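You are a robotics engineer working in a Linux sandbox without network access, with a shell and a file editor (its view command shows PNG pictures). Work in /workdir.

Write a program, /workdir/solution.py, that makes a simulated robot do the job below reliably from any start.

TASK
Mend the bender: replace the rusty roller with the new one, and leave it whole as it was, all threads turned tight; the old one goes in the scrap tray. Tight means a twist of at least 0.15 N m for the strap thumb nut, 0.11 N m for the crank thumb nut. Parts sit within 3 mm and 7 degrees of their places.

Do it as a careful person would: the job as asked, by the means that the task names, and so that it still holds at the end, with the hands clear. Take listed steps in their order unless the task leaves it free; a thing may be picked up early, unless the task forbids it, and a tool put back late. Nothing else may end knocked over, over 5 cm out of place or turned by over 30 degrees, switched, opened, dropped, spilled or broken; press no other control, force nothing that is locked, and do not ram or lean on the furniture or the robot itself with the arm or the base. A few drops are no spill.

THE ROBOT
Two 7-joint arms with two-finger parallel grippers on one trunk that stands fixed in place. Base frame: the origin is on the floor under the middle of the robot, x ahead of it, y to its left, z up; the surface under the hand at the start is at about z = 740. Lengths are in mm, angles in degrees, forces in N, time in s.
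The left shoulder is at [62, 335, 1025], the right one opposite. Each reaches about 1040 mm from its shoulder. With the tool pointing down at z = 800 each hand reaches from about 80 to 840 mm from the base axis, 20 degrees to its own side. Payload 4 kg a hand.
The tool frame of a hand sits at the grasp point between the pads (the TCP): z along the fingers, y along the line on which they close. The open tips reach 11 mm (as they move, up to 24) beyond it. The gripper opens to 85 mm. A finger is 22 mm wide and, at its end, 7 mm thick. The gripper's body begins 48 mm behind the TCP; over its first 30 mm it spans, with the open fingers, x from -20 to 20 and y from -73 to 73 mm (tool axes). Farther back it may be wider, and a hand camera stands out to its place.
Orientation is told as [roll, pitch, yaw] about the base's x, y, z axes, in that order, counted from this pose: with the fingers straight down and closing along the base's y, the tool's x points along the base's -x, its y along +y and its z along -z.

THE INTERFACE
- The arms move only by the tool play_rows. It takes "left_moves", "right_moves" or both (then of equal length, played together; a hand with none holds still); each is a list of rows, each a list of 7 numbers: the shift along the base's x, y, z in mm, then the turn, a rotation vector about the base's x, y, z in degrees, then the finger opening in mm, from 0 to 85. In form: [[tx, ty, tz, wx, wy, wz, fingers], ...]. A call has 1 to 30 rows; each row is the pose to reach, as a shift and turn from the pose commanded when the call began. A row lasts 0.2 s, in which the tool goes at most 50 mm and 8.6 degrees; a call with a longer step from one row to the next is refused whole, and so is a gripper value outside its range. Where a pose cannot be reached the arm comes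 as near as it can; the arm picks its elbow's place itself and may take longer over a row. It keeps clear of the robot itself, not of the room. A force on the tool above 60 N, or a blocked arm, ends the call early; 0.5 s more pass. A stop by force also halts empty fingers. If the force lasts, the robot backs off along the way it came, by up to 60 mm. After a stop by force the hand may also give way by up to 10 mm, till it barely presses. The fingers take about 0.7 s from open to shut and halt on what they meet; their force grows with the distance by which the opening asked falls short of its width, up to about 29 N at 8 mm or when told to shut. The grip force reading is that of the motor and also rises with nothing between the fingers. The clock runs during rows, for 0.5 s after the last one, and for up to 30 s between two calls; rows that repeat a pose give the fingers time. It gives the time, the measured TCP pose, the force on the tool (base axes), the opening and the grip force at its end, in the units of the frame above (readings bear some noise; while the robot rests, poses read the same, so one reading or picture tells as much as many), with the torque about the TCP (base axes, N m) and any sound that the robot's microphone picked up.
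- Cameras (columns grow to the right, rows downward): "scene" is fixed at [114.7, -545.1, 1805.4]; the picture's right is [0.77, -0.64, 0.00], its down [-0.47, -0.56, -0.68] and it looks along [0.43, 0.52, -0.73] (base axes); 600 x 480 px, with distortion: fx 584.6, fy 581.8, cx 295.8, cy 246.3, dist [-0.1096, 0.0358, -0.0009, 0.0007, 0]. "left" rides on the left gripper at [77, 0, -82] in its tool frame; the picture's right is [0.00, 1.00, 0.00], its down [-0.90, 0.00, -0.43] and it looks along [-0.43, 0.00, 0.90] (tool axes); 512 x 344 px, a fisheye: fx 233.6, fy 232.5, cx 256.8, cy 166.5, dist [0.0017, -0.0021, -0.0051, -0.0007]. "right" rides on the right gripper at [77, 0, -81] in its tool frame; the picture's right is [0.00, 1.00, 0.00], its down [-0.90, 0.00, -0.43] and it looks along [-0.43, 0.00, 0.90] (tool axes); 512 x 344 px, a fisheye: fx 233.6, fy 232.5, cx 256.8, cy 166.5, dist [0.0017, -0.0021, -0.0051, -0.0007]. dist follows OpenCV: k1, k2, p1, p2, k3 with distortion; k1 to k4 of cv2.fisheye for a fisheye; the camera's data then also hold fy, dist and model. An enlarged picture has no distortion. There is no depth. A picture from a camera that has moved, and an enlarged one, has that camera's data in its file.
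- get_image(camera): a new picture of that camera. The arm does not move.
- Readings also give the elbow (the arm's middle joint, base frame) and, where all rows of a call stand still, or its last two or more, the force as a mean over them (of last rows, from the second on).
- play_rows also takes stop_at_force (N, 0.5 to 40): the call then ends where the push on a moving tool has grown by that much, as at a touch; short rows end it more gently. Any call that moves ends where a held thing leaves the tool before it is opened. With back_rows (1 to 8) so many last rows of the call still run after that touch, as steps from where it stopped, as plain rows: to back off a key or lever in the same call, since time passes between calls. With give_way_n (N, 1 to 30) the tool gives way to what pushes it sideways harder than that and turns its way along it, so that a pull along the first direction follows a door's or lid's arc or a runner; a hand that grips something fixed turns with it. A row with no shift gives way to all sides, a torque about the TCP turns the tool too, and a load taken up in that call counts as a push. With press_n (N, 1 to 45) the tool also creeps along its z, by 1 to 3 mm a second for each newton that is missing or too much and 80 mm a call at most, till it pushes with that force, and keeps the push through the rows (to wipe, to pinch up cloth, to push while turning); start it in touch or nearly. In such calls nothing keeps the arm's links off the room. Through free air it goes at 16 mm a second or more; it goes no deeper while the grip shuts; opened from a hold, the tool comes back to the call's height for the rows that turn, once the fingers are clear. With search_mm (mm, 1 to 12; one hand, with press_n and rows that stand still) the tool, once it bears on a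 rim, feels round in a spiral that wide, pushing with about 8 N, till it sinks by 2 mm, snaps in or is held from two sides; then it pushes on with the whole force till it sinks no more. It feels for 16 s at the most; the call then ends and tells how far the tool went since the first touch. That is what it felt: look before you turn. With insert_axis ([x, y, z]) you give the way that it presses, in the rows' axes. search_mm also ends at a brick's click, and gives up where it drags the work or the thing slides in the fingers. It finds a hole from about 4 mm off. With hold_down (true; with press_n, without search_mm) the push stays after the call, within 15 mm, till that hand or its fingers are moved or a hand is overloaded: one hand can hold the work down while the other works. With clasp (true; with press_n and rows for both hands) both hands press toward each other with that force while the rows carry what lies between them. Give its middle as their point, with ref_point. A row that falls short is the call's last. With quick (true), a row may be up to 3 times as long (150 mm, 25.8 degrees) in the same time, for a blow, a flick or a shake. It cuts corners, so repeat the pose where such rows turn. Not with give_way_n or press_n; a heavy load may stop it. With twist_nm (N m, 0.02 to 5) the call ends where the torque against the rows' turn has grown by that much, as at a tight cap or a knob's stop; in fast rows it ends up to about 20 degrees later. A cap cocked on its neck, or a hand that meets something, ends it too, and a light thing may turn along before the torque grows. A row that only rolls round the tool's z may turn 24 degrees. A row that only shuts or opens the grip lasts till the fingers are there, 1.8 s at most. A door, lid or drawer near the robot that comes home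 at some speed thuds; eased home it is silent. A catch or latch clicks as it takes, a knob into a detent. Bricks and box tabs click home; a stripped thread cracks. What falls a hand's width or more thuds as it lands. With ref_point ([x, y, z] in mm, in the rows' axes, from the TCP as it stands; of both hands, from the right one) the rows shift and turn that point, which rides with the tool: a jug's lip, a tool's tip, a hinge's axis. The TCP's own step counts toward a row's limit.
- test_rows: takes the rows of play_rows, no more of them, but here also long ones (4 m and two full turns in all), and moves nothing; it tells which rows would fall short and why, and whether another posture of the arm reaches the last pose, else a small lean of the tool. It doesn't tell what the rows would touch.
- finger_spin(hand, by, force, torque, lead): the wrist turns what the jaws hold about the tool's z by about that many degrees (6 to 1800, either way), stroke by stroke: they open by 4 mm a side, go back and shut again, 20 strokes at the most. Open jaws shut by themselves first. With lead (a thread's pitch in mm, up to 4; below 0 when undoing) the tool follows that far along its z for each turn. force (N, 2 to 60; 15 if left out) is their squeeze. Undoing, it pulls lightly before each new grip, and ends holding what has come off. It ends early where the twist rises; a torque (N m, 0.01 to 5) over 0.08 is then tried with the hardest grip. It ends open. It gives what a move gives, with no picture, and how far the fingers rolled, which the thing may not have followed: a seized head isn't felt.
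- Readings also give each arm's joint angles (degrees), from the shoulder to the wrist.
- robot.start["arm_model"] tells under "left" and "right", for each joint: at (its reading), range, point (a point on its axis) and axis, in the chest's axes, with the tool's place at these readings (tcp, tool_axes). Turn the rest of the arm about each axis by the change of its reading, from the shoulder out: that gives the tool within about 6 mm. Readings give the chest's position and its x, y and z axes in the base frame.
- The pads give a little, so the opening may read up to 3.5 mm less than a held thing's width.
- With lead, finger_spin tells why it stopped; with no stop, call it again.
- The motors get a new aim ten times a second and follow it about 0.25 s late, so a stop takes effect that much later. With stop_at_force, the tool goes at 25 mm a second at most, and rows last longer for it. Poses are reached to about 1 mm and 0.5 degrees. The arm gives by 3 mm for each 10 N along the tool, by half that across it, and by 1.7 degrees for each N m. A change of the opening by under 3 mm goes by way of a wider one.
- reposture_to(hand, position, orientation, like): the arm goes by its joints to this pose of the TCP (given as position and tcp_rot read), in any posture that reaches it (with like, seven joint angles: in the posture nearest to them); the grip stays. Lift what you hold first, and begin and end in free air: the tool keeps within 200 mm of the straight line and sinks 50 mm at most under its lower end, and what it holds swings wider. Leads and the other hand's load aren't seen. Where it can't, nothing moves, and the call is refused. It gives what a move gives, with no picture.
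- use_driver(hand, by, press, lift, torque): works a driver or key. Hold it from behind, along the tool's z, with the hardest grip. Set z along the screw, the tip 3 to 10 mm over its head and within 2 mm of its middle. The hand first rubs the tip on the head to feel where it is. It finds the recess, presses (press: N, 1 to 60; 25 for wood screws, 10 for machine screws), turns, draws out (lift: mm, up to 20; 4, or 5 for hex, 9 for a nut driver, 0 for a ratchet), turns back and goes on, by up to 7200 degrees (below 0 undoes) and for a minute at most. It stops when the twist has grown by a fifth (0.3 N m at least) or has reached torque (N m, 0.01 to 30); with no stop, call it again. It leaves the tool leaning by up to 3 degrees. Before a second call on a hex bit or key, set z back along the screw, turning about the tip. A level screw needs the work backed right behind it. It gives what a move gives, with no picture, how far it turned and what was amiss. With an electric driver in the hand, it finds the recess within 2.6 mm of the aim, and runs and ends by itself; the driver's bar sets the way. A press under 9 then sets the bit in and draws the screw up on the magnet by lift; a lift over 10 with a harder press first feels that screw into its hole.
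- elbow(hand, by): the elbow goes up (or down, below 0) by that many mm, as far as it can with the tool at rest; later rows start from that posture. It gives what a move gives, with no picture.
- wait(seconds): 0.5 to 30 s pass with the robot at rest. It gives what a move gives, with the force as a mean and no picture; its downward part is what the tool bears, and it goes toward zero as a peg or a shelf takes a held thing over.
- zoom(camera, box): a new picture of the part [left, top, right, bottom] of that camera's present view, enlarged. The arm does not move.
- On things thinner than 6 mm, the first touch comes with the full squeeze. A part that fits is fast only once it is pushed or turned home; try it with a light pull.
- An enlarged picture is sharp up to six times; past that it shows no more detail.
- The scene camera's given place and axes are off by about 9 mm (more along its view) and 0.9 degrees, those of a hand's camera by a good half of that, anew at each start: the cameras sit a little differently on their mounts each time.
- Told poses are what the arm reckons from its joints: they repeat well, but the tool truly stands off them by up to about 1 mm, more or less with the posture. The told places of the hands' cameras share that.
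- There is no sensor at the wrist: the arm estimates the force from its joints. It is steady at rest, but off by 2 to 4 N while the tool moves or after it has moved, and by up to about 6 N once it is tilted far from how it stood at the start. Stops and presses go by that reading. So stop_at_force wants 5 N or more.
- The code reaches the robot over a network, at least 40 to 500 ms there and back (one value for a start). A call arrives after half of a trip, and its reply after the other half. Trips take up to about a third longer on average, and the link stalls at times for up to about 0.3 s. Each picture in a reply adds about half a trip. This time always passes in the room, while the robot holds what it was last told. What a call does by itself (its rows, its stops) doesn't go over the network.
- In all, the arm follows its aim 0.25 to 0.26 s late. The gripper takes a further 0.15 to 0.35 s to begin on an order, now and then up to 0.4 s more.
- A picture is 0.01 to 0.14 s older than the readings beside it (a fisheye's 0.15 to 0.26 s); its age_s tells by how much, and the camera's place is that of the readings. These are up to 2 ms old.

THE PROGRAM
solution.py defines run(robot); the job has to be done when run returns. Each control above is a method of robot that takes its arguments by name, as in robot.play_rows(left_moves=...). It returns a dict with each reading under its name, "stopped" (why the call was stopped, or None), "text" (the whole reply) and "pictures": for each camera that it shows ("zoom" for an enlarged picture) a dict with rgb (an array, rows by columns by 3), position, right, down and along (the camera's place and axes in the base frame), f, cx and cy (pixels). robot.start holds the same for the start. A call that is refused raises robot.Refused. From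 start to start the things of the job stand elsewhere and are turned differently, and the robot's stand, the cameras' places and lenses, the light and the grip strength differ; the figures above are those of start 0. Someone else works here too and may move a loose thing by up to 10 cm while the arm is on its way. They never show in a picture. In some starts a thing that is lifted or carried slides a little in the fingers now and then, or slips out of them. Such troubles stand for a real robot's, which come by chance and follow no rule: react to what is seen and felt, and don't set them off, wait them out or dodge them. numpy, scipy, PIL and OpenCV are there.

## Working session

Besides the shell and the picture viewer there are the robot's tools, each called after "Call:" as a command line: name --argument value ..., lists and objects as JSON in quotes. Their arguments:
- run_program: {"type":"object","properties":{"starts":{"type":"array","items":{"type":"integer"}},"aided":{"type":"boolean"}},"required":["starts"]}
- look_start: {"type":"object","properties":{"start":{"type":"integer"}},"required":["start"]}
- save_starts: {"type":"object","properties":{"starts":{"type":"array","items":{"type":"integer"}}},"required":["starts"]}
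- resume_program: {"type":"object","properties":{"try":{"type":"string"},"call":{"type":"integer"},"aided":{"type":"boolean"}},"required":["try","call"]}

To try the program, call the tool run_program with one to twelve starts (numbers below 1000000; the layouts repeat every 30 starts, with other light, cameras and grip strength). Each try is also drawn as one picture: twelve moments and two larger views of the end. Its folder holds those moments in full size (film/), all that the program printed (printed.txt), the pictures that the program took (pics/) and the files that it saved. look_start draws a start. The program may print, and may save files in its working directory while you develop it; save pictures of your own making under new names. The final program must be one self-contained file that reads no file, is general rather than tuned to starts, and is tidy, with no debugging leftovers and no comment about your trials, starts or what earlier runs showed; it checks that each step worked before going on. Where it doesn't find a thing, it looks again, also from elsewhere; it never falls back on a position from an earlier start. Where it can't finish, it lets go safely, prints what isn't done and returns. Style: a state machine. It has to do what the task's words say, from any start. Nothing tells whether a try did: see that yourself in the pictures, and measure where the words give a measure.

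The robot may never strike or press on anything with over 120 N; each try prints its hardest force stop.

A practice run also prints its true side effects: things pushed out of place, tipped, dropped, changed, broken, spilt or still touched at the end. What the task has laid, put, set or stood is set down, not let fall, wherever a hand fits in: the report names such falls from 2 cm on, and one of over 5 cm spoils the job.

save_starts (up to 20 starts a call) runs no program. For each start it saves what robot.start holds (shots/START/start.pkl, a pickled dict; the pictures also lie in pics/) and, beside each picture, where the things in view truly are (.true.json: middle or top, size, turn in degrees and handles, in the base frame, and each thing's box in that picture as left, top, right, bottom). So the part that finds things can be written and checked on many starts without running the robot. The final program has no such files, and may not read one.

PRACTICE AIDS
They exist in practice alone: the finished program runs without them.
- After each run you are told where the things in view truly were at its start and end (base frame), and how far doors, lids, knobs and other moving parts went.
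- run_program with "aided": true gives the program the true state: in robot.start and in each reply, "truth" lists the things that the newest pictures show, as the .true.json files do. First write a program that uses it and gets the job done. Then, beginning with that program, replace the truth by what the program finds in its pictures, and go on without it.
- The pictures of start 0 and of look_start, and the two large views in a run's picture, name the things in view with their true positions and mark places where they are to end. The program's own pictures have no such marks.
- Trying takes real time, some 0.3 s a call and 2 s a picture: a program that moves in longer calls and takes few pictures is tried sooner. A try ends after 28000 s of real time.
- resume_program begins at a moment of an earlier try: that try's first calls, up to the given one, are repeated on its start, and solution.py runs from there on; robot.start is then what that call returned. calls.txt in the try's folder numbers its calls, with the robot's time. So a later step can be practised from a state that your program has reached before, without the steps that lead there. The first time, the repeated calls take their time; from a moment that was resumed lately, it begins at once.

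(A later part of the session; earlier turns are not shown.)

View /workdir/dev/a.png

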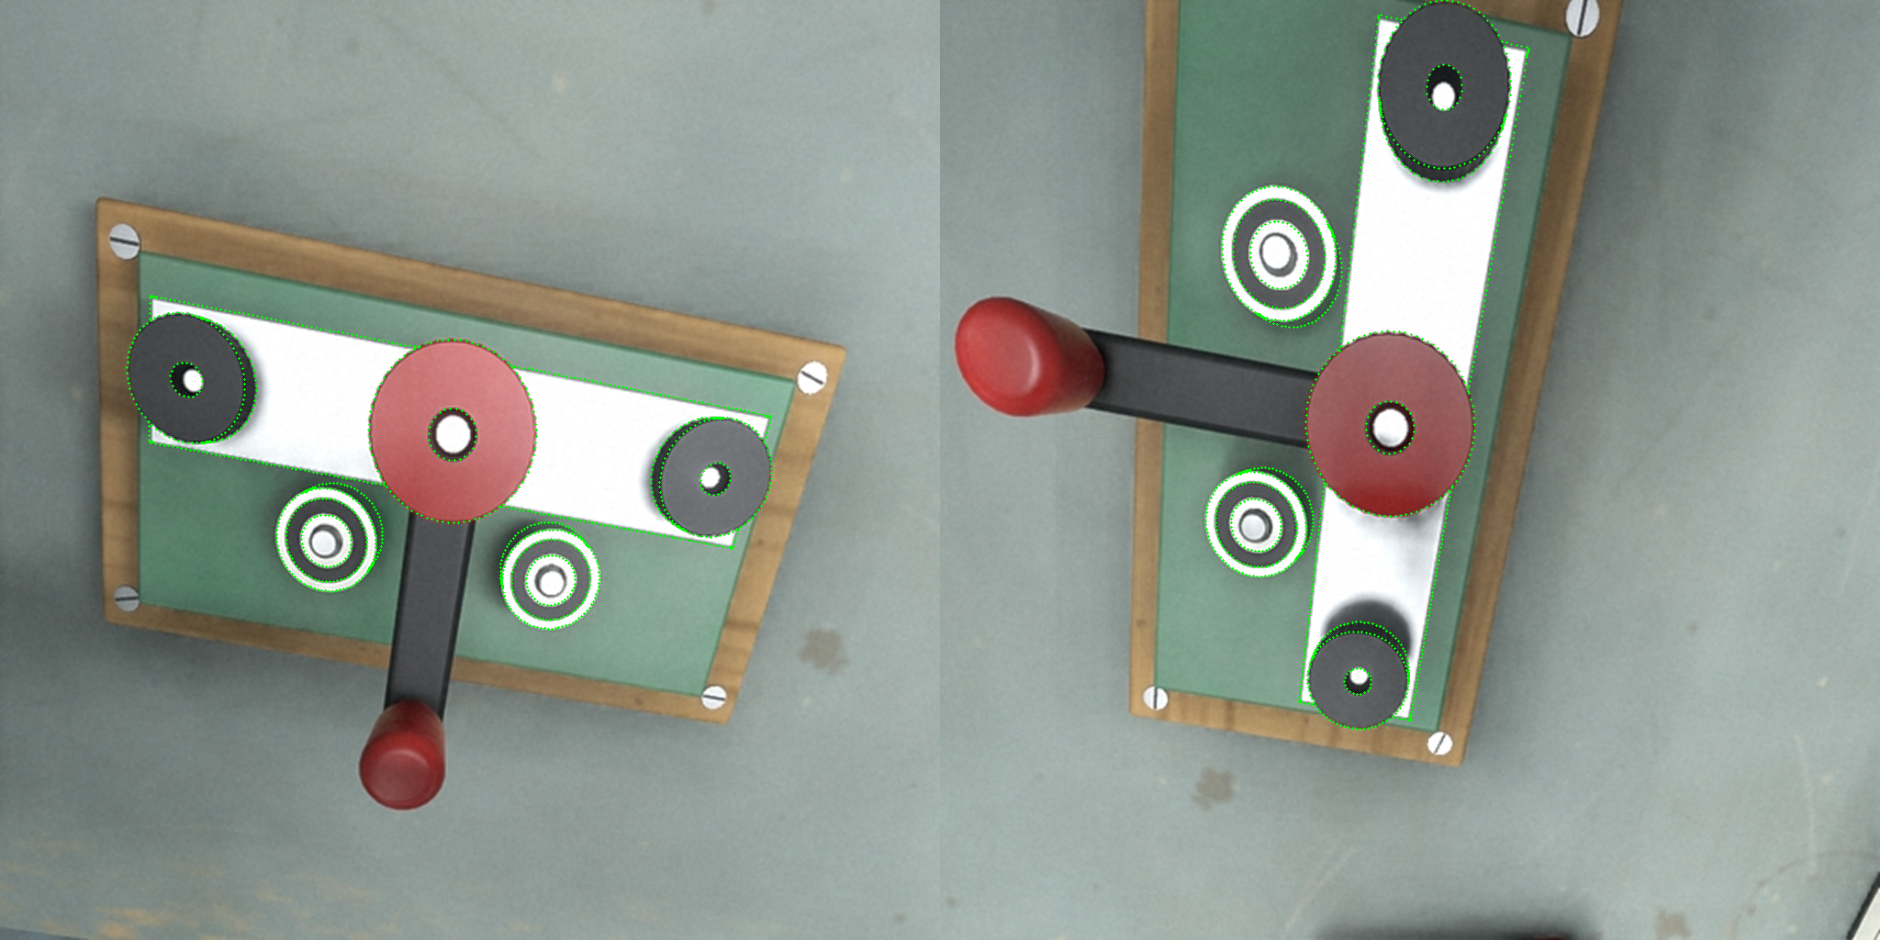

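```bash
cd /workdir && ls -la . src dev runs | head -100 && cat src/a_geom.py src/b_view.py
```

```text
.:
total 48
drwxr-xr-x  8 agent agent  4096 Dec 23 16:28 .
drwxr-xr-x 22 root  root   4096 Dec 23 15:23 ..
drwxr-xr-x  2 agent agent  4096 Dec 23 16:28 dev
drwxr-xr-x  2 agent agent  4096 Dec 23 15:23 pics
drwxr-xr-x 16 agent agent  4096 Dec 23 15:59 runs
drwxr-xr-x 32 agent agent  4096 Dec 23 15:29 shots
-rw-r--r--  1 agent agent 12952 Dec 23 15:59 solution.py
drwxr-xr-x  2 agent agent  4096 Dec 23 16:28 src
drwxr-xr-x  3 agent agent  4096 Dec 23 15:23 start0

dev:
total 17740
drwxr-xr-x 2 agent agent    4096 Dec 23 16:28 .
drwxr-xr-x 8 agent agent    4096 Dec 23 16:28 ..
-rw-r--r-- 1 agent agent 1872617 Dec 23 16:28 a.png
-rw-r--r-- 1 agent agent 3455746 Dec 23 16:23 b.png
-rw-r--r-- 1 agent agent     440 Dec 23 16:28 cal1.pkl
-rw-r--r-- 1 agent agent     440 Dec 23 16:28 cal4.pkl
-rw-r--r-- 1 agent agent     440 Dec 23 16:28 cal5.pkl
-rw-r--r-- 1 agent agent     440 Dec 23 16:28 cal9.pkl
-rw-r--r-- 1 agent agent    1050 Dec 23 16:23 lg.py
-rw-r--r-- 1 agent agent    3266 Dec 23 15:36 lib0.py
-rw-r--r-- 1 agent agent    4640 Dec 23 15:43 lib1.py
-rw-r--r-- 1 agent agent 2603919 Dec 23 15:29 m0.png
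-rw-r--r-- 1 agent agent 2518031 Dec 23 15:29 m12.png
-rw-r--r-- 1 agent agent 2553096 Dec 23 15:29 m18.png
-rw-r--r-- 1 agent agent 2523846 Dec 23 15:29 m24.png
-rw-r--r-- 1 agent agent 2546021 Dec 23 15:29 m6.png
-rw-r--r-- 1 agent agent    8312 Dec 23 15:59 mech.py
-rw-r--r-- 1 agent agent     263 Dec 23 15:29 mont.py
-rw-r--r-- 1 agent agent    1436 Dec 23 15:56 ortho.py
-rw-r--r-- 1 agent agent     601 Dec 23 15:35 show.py
-rw-r--r-- 1 agent agent    1954 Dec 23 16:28 t1.py
-rw-r--r-- 1 agent agent     641 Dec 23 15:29 tab.py
-rw-r--r-- 1 agent agent     750 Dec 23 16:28 vt.py

runs:
total 64
drwxr-xr-x 16 agent agent 4096 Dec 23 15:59 .
drwxr-xr-x  8 agent agent 4096 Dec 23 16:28 ..
drwxr-xr-x  3 agent agent 4096 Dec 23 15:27 002_start1
drwxr-xr-x  4 agent agent 4096 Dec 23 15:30 004_start1
drwxr-xr-x  4 agent agent 4096 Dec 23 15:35 005_start1
drwxr-xr-x  4 agent agent 4096 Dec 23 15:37 006_start1
drwxr-xr-x  4 agent agent 4096 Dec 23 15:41 007_start1
drwxr-xr-x  4 agent agent 4096 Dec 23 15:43 008_start1
drwxr-xr-x  4 agent agent 4096 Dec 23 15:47 009_start1
drwxr-xr-x  4 agent agent 4096 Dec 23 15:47 009_start9
drwxr-xr-x  4 agent agent 4096 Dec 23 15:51 010_start1
drwxr-xr-x  4 agent agent 4096 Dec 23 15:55 011_start1
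drwxr-xr-x  4 agent agent 4096 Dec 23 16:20 012_start1
drwxr-xr-x  4 agent agent 4096 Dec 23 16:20 012_start4
drwxr-xr-x  4 agent agent 4096 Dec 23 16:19 012_start5
drwxr-xr-x  4 agent agent 4096 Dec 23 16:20 012_start9

src:
total 24
drwxr-xr-x 2 agent agent 4096 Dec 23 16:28 .
drwxr-xr-x 8 agent agent 4096 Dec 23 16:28 ..
-rw-r--r-- 1 agent agent 5226 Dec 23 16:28 a_geom.py
-rw-r--r-- 1 agent agent 7374 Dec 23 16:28 b_view.py
# ---------------------------------------------------------------- geometry

def turn(axis, degrees):
    """4x4 rotation about a named axis."""
    T = np.eye(4)
    T[:3, :3] = Rotation.from_euler(axis, degrees, degrees=True).as_matrix()
    return T


def shift(x=0.0, y=0.0, z=0.0):
    T = np.eye(4)
    T[:3, 3] = x, y, z
    return T


def small_motion(q):
    """4x4 from a shift (mm) and a rotation vector (degrees)."""
    T = shift(*q[:3])
    T[:3, :3] = Rotation.from_rotvec(q[3:6], degrees=True).as_matrix()
    return T


def apply(T, points):
    return np.asarray(points, float) @ T[:3, :3].T + T[:3, 3]


def rotvec(T):
    return Rotation.from_matrix(T[:3, :3]).as_rotvec(degrees=True)


def yaw_of(T):
    return math.degrees(math.atan2(T[1, 0] - T[0, 1], T[0, 0] + T[1, 1]))


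def tilt_of(T):
    return math.degrees(math.acos(np.clip(T[2, 2], -1, 1)))


def wrap(degrees, period=360.0):
    return (degrees + period / 2) % period - period / 2


def grid(*axes):
    return np.stack(np.meshgrid(*axes, indexing="ij"), -1).reshape(-1, len(axes))


def span(half, step):
    n = round(half / step)
    return np.arange(-n, n + 1) * step


def line(a, b, spacing):
    """Points along a segment, and their tangents."""
    a, b = np.array(a, float), np.array(b, float)
    length = np.linalg.norm(b - a)
    n = max(2, round(length / spacing))
    return a + (np.arange(n)[:, None] + 0.5) / n * (b - a), np.tile((b - a) / length, (n, 1))


def circle(r, centre, spacing):
    """Points along a level circle, and their tangents."""
    a = np.linspace(0, 2 * np.pi, max(12, round(2 * np.pi * r / spacing)), endpoint=False)
    return (np.c_[r * np.cos(a), r * np.sin(a), 0 * a] + centre, np.c_[-np.sin(a), np.cos(a), 0 * a])


def slab(start, way, low, high):
    """Range of t for which start + t * way lies between low and high."""
    way = np.where(np.abs(way) < 1e-9, 1e-9, way)
    a, b = (low - start) / way, (high - start) / way
    return np.minimum(a, b), np.maximum(a, b)


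class Ring:
    """A circular edge on a level face: a bore's mouth or a marking."""

    def __init__(self, r, z, x=0.0, y=0.0):
        self.r, self.centre = r, (x, y, z)

    def edges(self, eye, spacing):
        return [circle(self.r, self.centre, spacing)]

    def hides(self, points, eye):
        return np.zeros(len(points), bool)

    def fill(self, spacing):
        return np.empty((0, 3))


class Cylinder:
    """An upright cylinder; rims names the heights at which it shows a circular edge."""

    def __init__(self, r, low, high, x=0.0, y=0.0, rims=None):
        self.r, self.low, self.high, self.xy = r, low, high, np.array([x, y])
        self.rims = (low, high) if rims is None else rims

    def edges(self, eye, spacing):
        found = [circle(self.r, (*self.xy, z), spacing) for z in self.rims]
        to_eye = eye[:2] - self.xy
        far = np.linalg.norm(to_eye)
        if far > 1.5 * self.r:
            for side in (-1, 1):
                a = math.atan2(to_eye[1], to_eye[0]) + side * math.acos(self.r / far)
                xy = self.xy + self.r * np.array([math.cos(a), math.sin(a)])
                found.append(line((*xy, self.low), (*xy, self.high), spacing))
        return found

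    def hides(self, points, eye):
        way, p = eye - points, points[:, :2] - self.xy
        t0, t1 = slab(points[:, 2], way[:, 2], self.low + SKIN, self.high - SKIN)
        a = (way[:, :2] ** 2).sum(1) + 1e-9
        b = (p * way[:, :2]).sum(1)
        root = np.sqrt(np.maximum(b * b - a * ((p * p).sum(1) - (self.r - SKIN) ** 2), 0))
        return np.maximum(np.maximum(t0, (-b - root) / a), 0) < np.minimum(t1, (root - b) / a)

    def fill(self, spacing):
        heights = np.linspace(self.low, self.high, 2 + int((self.high - self.low) / spacing))
        return np.vstack([circle(self.r, (*self.xy, z), spacing)[0] for z in heights])


class Box:
    def __init__(self, low, high):
        self.low, self.high = np.array(low, float), np.array(high, float)

    def edges(self, eye, spacing):
        corners = grid(*zip(self.low, self.high))
        return [line(a, b, spacing) for a, b in itertools.combinations(corners, 2) if (a != b).sum() == 1]

    def hides(self, points, eye):
        t0, t1 = slab(points, eye - points, self.low + SKIN, self.high - SKIN)
        return np.maximum(t0.max(1), 0) < t1.min(1)

    def fill(self, spacing):
        return grid(*(np.linspace(a, b, 2 + int((b - a) / spacing)) for a, b in zip(self.low, self.high)))


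def outline(solids, T, eye, spacing, others=()):
    """The edges of solids at pose T that the eye sees: points and tangents in the solids' frame.

    others lists (solids, pose) of things that may hide them.
    """
    local_eye = apply(np.linalg.inv(T), eye)
    pieces = [e for s in solids for e in s.edges(local_eye, spacing)]
    points, tangents = np.vstack([p for p, _ in pieces]), np.vstack([t for _, t in pieces])
    seen = np.ones(len(points), bool)
    for group, pose in [(solids, T), *others]:
        back = np.linalg.inv(pose)
        there, eye_there = apply(back @ T, points), apply(back, eye)
        for solid in group:
            seen &= ~solid.hides(there, eye_there)
    return points[seen], tangents[seen]


# ---------------------------------------------------------------- pictures

class View:
    """A picture with its camera model; fix corrects the camera's told place."""

    def __init__(self, picture, fix=np.eye(4)):
        self.rgb = np.ascontiguousarray(picture["rgb"][:, :, :3])
        self.told = shift(*picture["position"])
        self.told[:3, :3] = Rotation.from_matrix(
            np.c_[picture["right"], picture["down"], picture["along"]]).as_matrix()
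        self.pose = self.told @ fix
        self.focal = np.array([picture["f"], picture.get("fy", picture["f"])])
        self.centre = np.array([picture["cx"], picture["cy"]])
        self.fisheye = picture.get("model") == "fisheye"
        self.dist = picture.get("dist")

    @property
    def eye(self):
        return self.pose[:3, 3]

    def project(self, points):
        p = (np.asarray(points, float) - self.eye) @ self.pose[:3, :3]
        if not self.fisheye:
            return self.centre + self.focal * p[..., :2] / np.maximum(p[..., 2:], 1e-3)
        r = np.maximum(np.hypot(p[..., 0], p[..., 1]), 1e-9)
        angle = np.minimum(np.arctan2(r, p[..., 2]), 1.4)
        angle = angle * (1 + sum(k * angle ** (2 * i + 2) for i, k in enumerate(self.dist)))
        return self.centre + self.focal * p[..., :2] * (angle / r)[..., None]

    def shows(self, pixels):
        inside = ((pixels > 2) & (pixels < np.array(self.rgb.shape[1::-1]) - 3)).all(-1)
        if self.fisheye:
            inside &= np.linalg.norm((pixels - self.centre) / self.focal, axis=-1) < 1.05
        return inside

    def scale(self, point):
        """Pixels to the mm at a point."""
        across = np.cross(point - self.eye, self.pose[:3, 1])
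        return np.linalg.norm(self.project(point + across / np.linalg.norm(across)) - self.project(point))

    def tone(self):
        """Log colour, in which an edge is as strong in the shade as in the light."""
        return cv2.GaussianBlur(np.log(self.rgb.astype(np.float32) + 16), (0, 0), 1.0)

    def edge_field(self, reach):
        """Edge direction (as a doubled angle) times strength, spread over reach pixels."""
        gx, gy = (cv2.Sobel(self.tone, cv2.CV_32F, *d, scale=1 / 8) for d in ((1, 0), (0, 1)))
        field = np.dstack([(gx * gx - gy * gy).sum(2), 2 * (gx * gy).sum(2)])
        field = cv2.GaussianBlur(field, (0, 0), max(reach / 2, 0.6)) * max(reach / 2, 1)
        return field / (np.linalg.norm(field, axis=2, keepdims=True) + EDGE ** 2)

    def normals(self, points, tangents):
        pixels = self.project(points)
        along = self.project(points + 0.2 * tangents) - pixels
        along /= np.linalg.norm(along, axis=-1, keepdims=True) + 1e-9
        return pixels, np.stack([-along[..., 1], along[..., 0]], -1)

    def nearest_edges(self, pixels, normals, reach):
        """For each pixel, the offset to the best edge along its normal, and that edge's weight."""
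        steps = span(max(reach, 2.0) + 1, 0.5)
        at = (pixels[:, None] + steps[:, None] * normals[:, None]).astype(np.float32)
        profile = cv2.remap(self.tone, at, None, cv2.INTER_LINEAR, borderMode=cv2.BORDER_REPLICATE)
        slope = np.linalg.norm(profile[:, 2:] - profile[:, :-2], axis=2)
        left, mid, right, steps = slope[:, :-2], slope[:, 1:-1], slope[:, 2:], steps[2:-2]
        merit = np.where((mid >= left) & (mid > right), mid / (mid + 3 * EDGE), 0)
        merit = merit * np.exp(-0.5 * (steps / (0.6 * max(reach, 2.0))) ** 2)
        best = np.arange(len(pixels)), merit.argmax(1)
        left, mid, right = left[best], mid[best], right[best]
        offset = steps[best[1]] + 0.25 * (right - left) / np.maximum(2 * mid - left - right, 1e-6)
        weight = mid ** 2 / (mid ** 2 + EDGE ** 2) * (merit[best] > 0) * self.shows(pixels)
        return np.where(merit[best] > 0, offset, 0), weight


def sample(image, pixels):
    at = np.rint(pixels).astype(int)
    return image[np.clip(at[..., 1], 0, image.shape[0] - 1), np.clip(at[..., 0], 0, image.shape[1] - 1)]


def rate_poses(view, solids, T, motions, reach, others=()):
    """How well the outline lies on the picture's edges after each motion (in the solids' frame)."""
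    points, tangents = outline(solids, T, view.eye, max(2.0, reach), others)
    field = view.edge_field(reach * view.scale(T[:3, 3]))
    marks = []
    for batch in np.array_split(motions, 1 + len(motions) // 2000):
        R = T[:3, :3] @ Rotation.from_rotvec(batch[:, 3:], degrees=True).as_matrix()
        R = R.transpose(0, 2, 1)
        pixels, n = view.normals(points @ R + apply(T, batch[:, :3])[:, None], tangents @ R)
        f = sample(field, pixels)
        match = f[..., 0] * (n[..., 0] ** 2 - n[..., 1] ** 2) + f[..., 1] * 2 * n[..., 0] * n[..., 1]
        marks.append((match * view.shows(pixels)).mean(1))
    return np.concatenate(marks)


def fit_edges(place, sigma, reaches, spacing=1.0):
    """Fits parameters so that outlines lie on the pictures' edges.

    place(q) sets the views' cameras and lists (view, solids, pose, others); sigma tells how far each
    parameter may be from 0 (0: held). Gives the parameters and the share of the outline that is met.
    """
    sigma = np.array(sigma, float)
    free, q = np.flatnonzero(sigma), np.zeros(len(sigma))
    for reach in reaches:
        models, normals, targets, weights, scales = [], [], [], [], []
        for view, solids, T, others in place(q):
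            points, tangents = outline(solids, T, view.eye, spacing, others)
            pixels, n = view.normals(apply(T, points), tangents @ T[:3, :3].T)
            keep = view.shows(pixels)
            if keep.sum() < 8:
                return q, 0.0
            scale = view.scale(T[:3, 3])
            offset, weight = view.nearest_edges(pixels[keep], n[keep], reach * scale)
            models.append(points[keep])
            normals.append(n[keep])
            targets.append((pixels[keep] * n[keep]).sum(1) + offset)
            weights.append(weight)
            scales.append(np.full(len(weight), scale))
        normals, targets, weights, scales = map(np.concatenate, (normals, targets, weights, scales))

        def misfit(q):
            pixels = np.vstack([v.project(apply(T, p)) for (v, _, T, _), p in zip(place(q), models)])
            return ((pixels * normals).sum(1) - targets) / scales

        error = misfit(q)
        J = np.stack([(misfit(q + 0.01 * e) - error) / 0.01 for e in np.eye(len(q))[free]], 1)
        step = np.zeros(len(free))
        for _ in range(6):
            w = weights * spacing / (1 + ((error + J @ step) / (0.35 * reach)) ** 2)
            step = -np.linalg.solve((J.T * w) @ J + np.diag(sigma[free] ** -2.0),
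                                    (J.T * w) @ error + q[free] / sigma[free] ** 2)
        q[free] += step
    near = np.abs(misfit(q)) < np.maximum(0.45, 1 / scales)
    return q, float(np.mean(near * weights))


def fit_pose(views, solids, T, sigma, reaches, others=(), frame=np.eye(4)):
    """Refines a pose by a small motion along the axes of frame; gives it with the share that is met."""
    frame = shift(*T[:3, 3]) @ frame
    local = np.linalg.inv(frame) @ T

    def place(q):
        return [(view, solids, frame @ small_motion(q) @ local, others) for view in views]

    q, met = fit_edges(place, sigma, reaches)
    return frame @ small_motion(q) @ local, met
```

```bash
cd /workdir && cat dev/lib1.py dev/mech.py dev/vt.py dev/t1.py dev/lg.py; nproc; free -g
```

```text
import numpy as np, cv2
from scipy.spatial.transform import Rotation as Rot
def Rz(y): return Rot.from_euler('z',y,degrees=True)
class A:
    def __init__(s,robot,h='left'):
        s.r=robot; s.h=h; s.w=robot.start[h+'_grip_width']; s.w=min(85,s.w)
        if robot.start[h+'_grip_force']>5: s.w=0
        s.sync(robot.start)
    def sync(s,o):
        s.o=o; h=s.h; s.pos=np.array(o[h+'_position']); s.R=Rot.from_euler('xyz',o[h+'_tcp_rot'],degrees=True)
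        y=o[h+'_tcp_rot'][2]; g=(165 if h=='left' else 165)-o[h+'_joint angles'][6]
        s.yaw=y+360*round((g-y)/360)
    def go(s,p=None,yaw=None,w=None,step=45,hold=0,tilt=None,**kw):
        p=s.pos if p is None else np.array(p,float); yaw=s.yaw if yaw is None else yaw; w=s.w if w is None else w
        d=p-s.pos; dy=yaw-s.yaw
        t0=(s.R*Rz(s.yaw).inv()).as_rotvec(degrees=True); t1=np.zeros(3) if tilt is None else np.array(tilt,float)
        pure=np.linalg.norm(t1-t0)<0.01 and np.linalg.norm(d)<0.01 and np.linalg.norm(t1)<0.01
        n=int(max(1,np.ceil(np.linalg.norm(d)/step),np.ceil((abs(dy)+np.linalg.norm(t1-t0))/(20 if pure else 8))))
        P=[(s.pos+d*k/n,Rot.from_rotvec(t0+(t1-t0)*k/n,degrees=True)*Rz(s.yaw+dy*k/n),s.yaw+dy*k/n) for k in range(1,n+1)]
        P+=[P[-1]]*hold
        while P:
            m=0
            while m<min(30,len(P)) and abs(P[m][2]-s.yaw)<170: m+=1
            ch,P=P[:m],P[m:]
            rows=[[*map(float,q-s.pos),*map(float,(R*s.R.inv()).as_rotvec(degrees=True)),w] for q,R,_ in ch]
            o=s.r.play_rows(**{s.h+'_moves':rows},**kw); s.w=w; s.o=o
            s.pos,s.R,s.yaw=ch[-1]
            if o['stopped']: s.sync(o); break
        return o
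    def fine(s,p,yaw,n=3,verbose=False):
        p=np.array(p,float); R=Rz(yaw); h=s.h
        o=s.go(p,yaw)
        for i in range(n):
            e=p-o[h+'_position']; er=(R*Rot.from_euler('xyz',o[h+'_tcp_rot'],degrees=True).inv()).as_rotvec(degrees=True)
            if verbose: print('   err',e.round(2),er.round(2))
            if np.abs(e).max()<0.15 and np.abs(er).max()<0.15: break
            o=s.r.play_rows(**{h+'_moves':[[*map(float,e),*map(float,er),s.w]]*2})
        s.o=o
        return o
def brief(o,tag='',h='left'):
    first=[l for l in o['text'].split('\n') if not l.startswith(('left','right','chest','t:','stops so'))]
    print(tag,o['t'],o[h+'_position'],o[h+'_tcp_rot'],'F',o.get(h+'_mean force',o[h+'_ft_force']),'T',o[h+'_torque'],'w',o[h+'_grip_width'],o[h+'_grip_force'],'j7',o[h+'_joint angles'][6],'el',[int(v) for v in o[h+'_elbow']],first or '')
def truth(o,*names):
    for t in o.get('truth',[]):
        if any(n in t['name'] for n in names): print('    ',t['name'],t.get('centre'),t['yaw'],t.get('tilt'),t.get('foot_top_z'))
def proj(p,X):
    d=np.array(X,float)-p['position']; x,y,z=d@p['right'],d@p['down'],d@p['along']
    if p.get('model')=='fisheye':
        r=np.hypot(x,y); th=np.arctan2(r,z); k=p['dist']; td=th*(1+k[0]*th**2+k[1]*th**4+k[2]*th**6+k[3]*th**8)
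        return np.array([p['cx']+p['f']*td*x/max(r,1e-9),p['cy']+p['fy']*td*y/max(r,1e-9)])
    return np.array([p['cx']+p['f']*x/z,p['cy']+p.get('fy',p['f'])*y/z])
def zoomat(a,X,half):
    h=a.h
    p=dict(f=233.6,fy=232.5,cx=256.8,cy=166.5,dist=[0,0,0,0],model='fisheye')
    Rt=Rot.from_euler('xyz',a.o[h+'_tcp_rot'],degrees=True).as_matrix()@np.diag([-1.,1,-1])
    p['position']=np.array(a.o[h+'_position'])+Rt@[77,0,-82]; p['right']=Rt@[0,1,0];p['down']=Rt@[-.903,0,-.43];p['along']=Rt@[-.43,0,.903]
    u,v=proj(p,X); u=np.clip(u,half,512-half); v=np.clip(v,half,344-half)
    return a.r.zoom(camera=h,box=[int(u-half),int(v-half),int(u+half),int(v+half)])
def rows(a,R,**kw):
    o=a.r.play_rows(**{a.h+'_moves':[[float(v) for v in r] for r in R]},**kw); a.o=o; return o
def roll(a,ang,dz=0,step=24,**kw):
    n=int(np.ceil(abs(ang)/step))
    o=rows(a,[[0,0,dz*k/n,0,0,ang*k/n,a.w] for k in range(1,n+1)],**kw)
    a.yaw+=ang; a.R=Rz(ang)*a.R; a.pos=a.pos+[0,0,dz]
    if o['stopped']: a.sync(o)
    return o
def unscrew(a,robot,name,w,span=260,log=True,maxs=12):
    for i in range(maxs):
        o=a.go(w=0)
        if log: brief(o,'shut')
        o=roll(a,span,dz=1.5*span/360); brief(o,'turn')
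        z0=o['left_position'][2]
        o=a.go(a.pos+[0,0,3.5]); brief(o,'pull')
        z1=o['left_position'][2]
        if log: o=robot.get_image(camera='left');truth(o,name)
        if z1-z0>2: return True
        n=int(np.ceil(span/24))
        o=rows(a,[[0,0,-3.5,0,0,0,0],[0,0,-3.5,0,0,0,w]]+[[0,0,-3.5,0,0,-span*k/n,w] for k in range(1,n+1)]); a.w=w
        a.yaw-=span; a.R=Rz(-span)*a.R; a.pos=a.pos+[0,0,-3.5]
        if log: brief(o,'return')
import pickle
TIP=23.8
LOG=[]
def run(robot):
    try: job(robot)
    finally: pickle.dump(LOG,open('log.pkl','wb'))
def job(robot):
    a=A(robot); r=A(robot,'right')
    K={}
    def note(o):
        nn=[]
        for t in o.get('truth',[]):
            if t['name']=='strap thumb nut': nn.append(t)
            else: K[t['name']]=t
        if nn: K['nuts']=nn
    note(robot.start)
    def snap(tag,X=None,half=50):
        o=robot.get_image(camera='left') if X is None else zoomat(a,X,half)
        note(o); p=list(o['pictures'].values())[0]
        LOG.append(dict(tag=tag,pic=p,truth=o['truth'],o={k:v for k,v in a.o.items() if k.startswith('left')}))
        return o
    def find(name,near,tag='',o=None):
        o=o or snap('wide '+name)
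        ts=[t for t in o['truth'] if t['name']==name]
        t=min(ts,key=lambda t:np.linalg.norm(np.array(t['centre'][:2])-near[:2]))
        print('   ',tag,name,t['centre'],t['yaw'],t['tilt'],t['foot_top_z']); return t
    def nat(p): return 180+np.degrees(np.arctan2(p[1]-335,p[0]-62))
    def posture(p):
        y=nat(p)
        o=robot.reposture_to(hand='left',position=[float(v) for v in p],orientation=[0,0,y],like=[180-y,40,0,80,0,60,0]); a.sync(o); a.R=Rz(y); a.yaw=y; a.pos=np.array(p,float)
    def over(p,zc,yaw=None):
        yaw=nat(p) if yaw is None else yaw
        a.go([p[0]+77*np.cos(np.radians(yaw)),p[1]+77*np.sin(np.radians(yaw)),zc-82],yaw,hold=1)
    def up(z=925): return a.go([a.pos[0],a.pos[1],z])
    def inhand(tag,name):
        o=snap('hand '+tag,np.array(a.o['left_position'])+[0,0,-15],60); t=find(name,a.pos,'inhand '+tag,o)
        print('      rel',(np.array(t['centre'])-a.o['left_position']).round(1),a.o['left_grip_width'])
    def lower(z,tag,fast=8):
        if a.pos[2]>z+fast: a.go([a.pos[0],a.pos[1],z+fast],step=30)
        o=a.go([a.pos[0],a.pos[1],z-3],step=2,stop_at_force=5)
        print(tag,'want',z,'got',o['left_position'],o['left_ft_force'],bool(o['stopped'])); return o
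    def insert(z0,z,tag):
        a.go([a.pos[0],a.pos[1],z0],step=30,hold=1)
        o=a.go([a.pos[0],a.pos[1],z-3],step=4,stop_at_force=6)
        print(tag,'want',z,'got',o['left_position'],o['left_ft_force'],bool(o['stopped']))
        if o['left_position'][2]>z+2:
            o=rows(a,[[0,0,0,0,0,0,0]]*2,press_n=8,search_mm=4); brief(o,'search'); a.sync(o)
            o=a.go([a.pos[0],a.pos[1],z-3],step=4,stop_at_force=6); brief(o,'again')
        return o
    SP=250
    def undo(p,z,d,pitch,name):
        posture([p[0],p[1],925]); y=a.yaw-70
        a.go([p[0],p[1],z+30],y,d+12); o=a.go([p[0],p[1],z],step=5,stop_at_force=8); brief(o,'at nut')
        a.go(w=0)
        for i in range(14):
            o=roll(a,SP,dz=pitch*SP/360); z0=o['left_position'][2]
            o=a.go(a.pos+[0,0,3.5]); z1=o['left_position'][2]
            if i==0: brief(o,'pull')
            if z1-z0>2: print(name,'off after',i+1,'z',z0,o['t']); break
            n=11;w=d+8
            o=rows(a,[[0,0,-3.5,0,0,0,0],[0,0,-3.5,0,0,0,w]]+[[0,0,-3.5,0,0,-SP*k/n,w] for k in range(1,n+1)]+[[0,0,-3.5,0,0,-SP,0]])
            a.yaw-=SP; a.R=Rz(-SP)*a.R; a.pos=a.pos+[0,0,-3.5]
            if o['stopped']: brief(o,'STOP'); a.sync(o)
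        inhand('off',name)
        a.go(a.pos+[0,0,15],step=5,stop_at_force=10); up()
    def doup(p,z,d,pitch,name,ztouch):
        a.go([p[0],p[1],925],nat(p)+180); inhand('before',name)
        insert(ztouch+10,ztouch,name)
        inhand('touch',name)
        for i in range(13):
            o=roll(a,-SP,dz=-pitch*SP/360-(1.0 if i==0 else 0),twist_nm=0.35)
            if o['stopped']: brief(o,f'twist {i}'); break
            n=11;w=d+8
            o=rows(a,[[0,0,0,0,0,0,w]]+[[0,0,0,0,0,SP*k/n,w] for k in range(1,n+1)]+[[0,0,0,0,0,SP,0]])
            a.yaw+=SP; a.R=Rz(SP)*a.R
            if o['stopped']: brief(o,'STOP'); a.sync(o)
        tz=[]
        for i in range(6):
            o=roll(a,-8); tz.append(o['left_torque'][2])
        brief(o,'slip'); o=a.go(w=d+10); print(tz,o['left_torque'][2]); up()
        find(name,p,'done')
    def put(p,z,yaw,w,name):
        a.go([p[0],p[1],925],yaw); inhand('carried',name)
        lower(z,'put '+name); a.go(w=w); up(900)
    def look(name,p,zc,half,yaw=None):
        over(p,zc,yaw); t=find(name,np.array(p)); 
        if np.linalg.norm(np.array(t['centre'][:2])-p[:2])>15: print('MOVED',name); p=t['centre']; over(p,zc,yaw)
        snap('top '+name,t['centre'],half); return t
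    def pick(p,z,yaw,w,name):
        a.go([p[0],p[1],a.pos[2]],yaw,w); a.go([p[0],p[1],z+25]); o=a.go([p[0],p[1],z],step=5,stop_at_force=8)
        if o['stopped']: brief(o,'STOP pick')
        a.go(w=0); inhand('picked',name)
    c=np.array(K['rusty roller']['centre'])
    r.go([350,-340,1100],r.yaw+(-40 if robot.start['right_joint angles'][6]>0 else 40))
    posture([c[0]-40,c[1]+40,1060]); snap('overview')
    o=robot.zoom(camera='scene',box=[0,0,600,480]); note(o)
    for dy in (-60,30,120):
        over(c,1010,nat(c)+dy); snap('cal wide'); snap('cal',c+[0,0,20],100)
    nr=np.array(K['new roller']['centre'][:2])
    cand=[c[:2]+v for v in ([0,160],[-80,160],[80,160],[0,240],[-80,240],[80,240],[-150,160],[-150,240],[-150,80],[-150,0])]
    cand=[q for q in cand if np.linalg.norm(q-nr)>75]
    sc=[c[:2]+v for v in ([-140,-20],[-140,60],[-140,150],[-140,-80],[80,180])]
    ps=[q for q in sc if np.abs(q-nr)[0]>65 or np.abs(q-nr)[1]>115][0]
    cand=[q for q in cand if np.abs(q-ps)[0]>55 or np.abs(q-ps)[1]>110]
    cc=[c[:2]+v for v in ([-20,160],[-20,240],[80,200])]
    pc=[q for q in cc if np.abs(q-nr)[0]>85 or np.abs(q-nr)[1]>60][0]
    cand=[q for q in cand if np.abs(q-pc)[0]>75 or np.abs(q-pc)[1]>60]
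    while len(cand)<3: cand.append(c[:2]+[90,70-80*len(cand)])
    pr,p1,p2=cand[:3]
    print('spots',pr,p1,p2,pc,ps)
    undo(c,865,30,1.25,'crank thumb nut'); put(pr,767,nat(pr),42,'crank thumb nut')
    t=look('bender crank',c+[-30,0,0],1010,80,180); cy=t['yaw']%360
    u=np.array([np.cos(np.radians(cy)),np.sin(np.radians(cy))])
    pick(c[:2]+30*u,849.5,cy,34,'bender crank')
    o=a.go(a.pos+[0,0,35],step=5,stop_at_force=10); brief(o,'lift crank'); up()
    put(pc,766,180,34,'bender crank')
    for s,q in ((1,p1),(-1,p2)):
        undo(c+[0,58*s,0],828.5,25,1.0,'strap thumb nut'); put(q,766.5,nat(q),37,'strap thumb nut')
    posture([c[0],c[1],925]); look('top strap',c,1010,110,180)
    pick(c,819,90,46,'top strap')
    o=a.go(a.pos+[0,0,62],step=5,stop_at_force=12); brief(o,'lift strap'); up()
    put(ps,765,90,46,'top strap')
    t=look('rusty roller',c,1010,50)
    pick(c,826,nat(c),34,'rusty roller')
    o=a.go(a.pos+[0,0,84],step=5,stop_at_force=12); brief(o,'lift roller'); up(930)
    snap('tray'); tp=np.array(K['tray']['top'][:2]); v=np.array([62,335])-tp; tp=tp+v/np.linalg.norm(v)*15
    print(robot.test_rows(left_moves=[[*map(float,tp-a.pos[:2]),-130,0,0,0,0]])['text'][:300])
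    put(tp,798,nat(tp),34,'rusty roller'); up(); snap('tray done')
    over(c,1000); snap('bare',c,110); over(c,1000,180); snap('bare wide')
    t=look('new roller',np.array(K['new roller']['centre']),980,50)
    pick(t['centre'],794,nat(t['centre']),40,'new roller'); up(930)
    a.go([c[0],c[1],930],nat(c)); inhand('before','new roller'); insert(912,826,'roller'); inhand('seated','new roller'); a.go(w=34); up()
    t=look('top strap',ps,960,110,180)
    pick(t['centre'],765,t['yaw']%180,46,'top strap'); up()
    a.go([c[0],c[1],925],90); inhand('before','top strap'); insert(882,819,'strap'); inhand('seated','top strap'); a.go(w=46); up()
    for s,q in ((1,p1),(-1,p2)):
        posture([q[0],q[1],925])
        t=look('strap thumb nut',q,960,50)
        pick(t['centre'],766.5,nat(q),40,'strap thumb nut'); up()
        doup(c+[0,58*s,0],828.5,25,1.0,'strap thumb nut',835)
    posture([pc[0],pc[1],925])
    t=look('bender crank',pc,960,80,180)
    pick(t['centre'],766,t['yaw']%360,34,'bender crank'); up()
    cy=183; u=np.array([np.cos(np.radians(cy)),np.sin(np.radians(cy))])
    a.go([*(c[:2]+30*u),925],cy); inhand('before','bender crank'); insert(882,849.5,'crank'); inhand('seated','bender crank'); a.go(w=34); up()
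    t=look('crank thumb nut',pr,960,50)
    pick(t['centre'],767,nat(pr),44,'crank thumb nut'); up()
    doup(c,865,30,1.25,'crank thumb nut',873)
    over(c,1010,180); snap('end',c,100); find('bender crank',c)
import math,itertools,functools,pickle,sys,glob
import numpy as np,cv2
from scipy.spatial.transform import Rotation
SKIN=0.25; EDGE=0.02
exec(open('/workdir/src/a_geom.py').read()); exec(open('/workdir/src/b_view.py').read())
sys.path.insert(0,'/workdir/dev')
from lg import sheet
def draw(view,items,k=2):
    im=cv2.resize(view.rgb,None,fx=k,fy=k,interpolation=cv2.INTER_CUBIC)
    for solids,T,others in items:
        p,t=outline(solids,T,view.eye,1.0,others)
        for u in view.project(apply(T,p)): cv2.circle(im,tuple(int(round(v)) for v in np.clip((u+.5)*k-.5,-9,9999)),1,(0,255,0),-1)
    return im
def toolpose(o):
    T=shift(*o['left_position']); T[:3,:3]=Rotation.from_euler('xyz',o['left_tcp_rot'],degrees=True).as_matrix(); return T
from vt import *
RED=[Cylinder(8,0,5,rims=(0,)),Cylinder(14.8,5,15),Ring(4.2,15)]
BLK=[Cylinder(7,0,5,rims=(0,)),Cylinder(12.3,5,15),Ring(3.3,15)]
def up(solids,x,y,z):
    import copy; out=[]
    for s in solids:
        s=copy.deepcopy(s)
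        if isinstance(s,Ring): s.centre=tuple(np.add(s.centre,(x,y,z)))
        elif isinstance(s,Cylinder): s.xy=s.xy+(x,y); s.low+=z; s.high+=z; s.rims=[r+z for r in s.rims]
        else: s.low=s.low+(x,y,z); s.high=s.high+(x,y,z)
        out.append(s)
    return out
GUIDE=[Cylinder(13,32,48),Ring(10.5,48),Ring(6.5,48)]
B=up(RED,0,0,98)+up(BLK,0,58,62)+up(BLK,0,-58,62)+up(GUIDE,-32.5,30,0)+up(GUIDE,-32.5,-30,0)+[Box((-15,-71,54),(15,71,62))]
if __name__=='__main__':
  out=[]
  for s in (1,4,5,9):
    L=pickle.load(open(f'../runs/012_start{s}/log.pkl','rb'))
    c=[t for t in L[2]['truth'] if t['name']=='rusty roller'][0]['centre']
    V=[View(e['pic']) for e in L if e['tag']=='cal']
    T0=shift(c[0],c[1],740)
    # coarse camera shift
    M=np.c_[grid(span(12,1.),span(12,1.),[0]),np.zeros((625,3))]
    sh=[]
    for v in V:
        r=rate_poses(v,B,T0,M,2.0); sh.append(M[r.argmax(),:3]); 
    A=np.vstack([np.c_[-v.told[:3,:3],np.eye(3)[:,:2]] for v in V]); x=np.linalg.lstsq(A,np.concatenate(sh),rcond=None)[0]
    F0=shift(*x[:3]); T0=T0@shift(x[3],x[4])
    def place(q):
        for v in V: v.pose=v.told@F0@small_motion(q)
        return [(v,B,T0@shift(q[6],q[7])@turn('z',q[8]),()) for v in V]
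    q,met=fit_edges(place,[8,8,8,1,1,1,10,10,5],[4,3,2,1.5,1,.7,.7])
    T=place(q)[0][2]; fix=F0@small_motion(q)
    print(s,c,T[:2,3].round(2),round(yaw_of(T),2),fix[:3,3].round(2),rotvec(fix).round(2),round(met,2))
    for v in V:
        T1,m=fit_pose([v],B,T,[5,5,5,0,0,2],[1,.7,.7]); print('    ',(T1[:3,3]-T[:3,3]).round(2),round(yaw_of(T1),2),round(m,2))
    pickle.dump((fix,T),open(f'cal{s}.pkl','wb'))
    if s==4: out+=[('',draw(v,[(B,T,())])) for v in V[1:]]
  sheet(out,'a.png',940)
import pickle,sys,cv2,numpy as np
def sheet(items,out,H=380,W=1900):
    ims=[]
    for tag,im in items:
        im=np.ascontiguousarray(im[:,:,::-1]) if im.ndim==3 else cv2.cvtColor(im,cv2.COLOR_GRAY2BGR)
        im=cv2.resize(im,(int(im.shape[1]*H/im.shape[0]),H),interpolation=cv2.INTER_AREA if H<im.shape[0] else cv2.INTER_CUBIC)
        cv2.putText(im,tag,(4,14),0,.45,(0,0,0),3);cv2.putText(im,tag,(4,14),0,.45,(0,255,255),1); ims.append(im)
    rows=[[]];w=0
    for im in ims:
        if w+im.shape[1]>W and rows[-1]: rows.append([]);w=0
        rows[-1].append(im);w+=im.shape[1]
    rows=[np.hstack(r) for r in rows];W=max(r.shape[1] for r in rows)
    cv2.imwrite(out,np.vstack([np.pad(r,((0,0),(0,W-r.shape[1]),(0,0))) for r in rows]))
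if __name__=='__main__':
    L=pickle.load(open(sys.argv[1]+'/log.pkl','rb')); H=int(sys.argv[2]); pats=sys.argv[3:]
    sheet([(f"{i} {e['tag']}",e['pic']['rgb']) for i,e in enumerate(L) if any((p.isdigit() and int(p)==i) or (not p.isdigit() and e['tag'].startswith(p)) for p in pats)],'dev/a.png',H)
2
               total        used        free      shared  buff/cache   available
Mem:               3           0           3           0           0           3
Swap:              0           0           0
```

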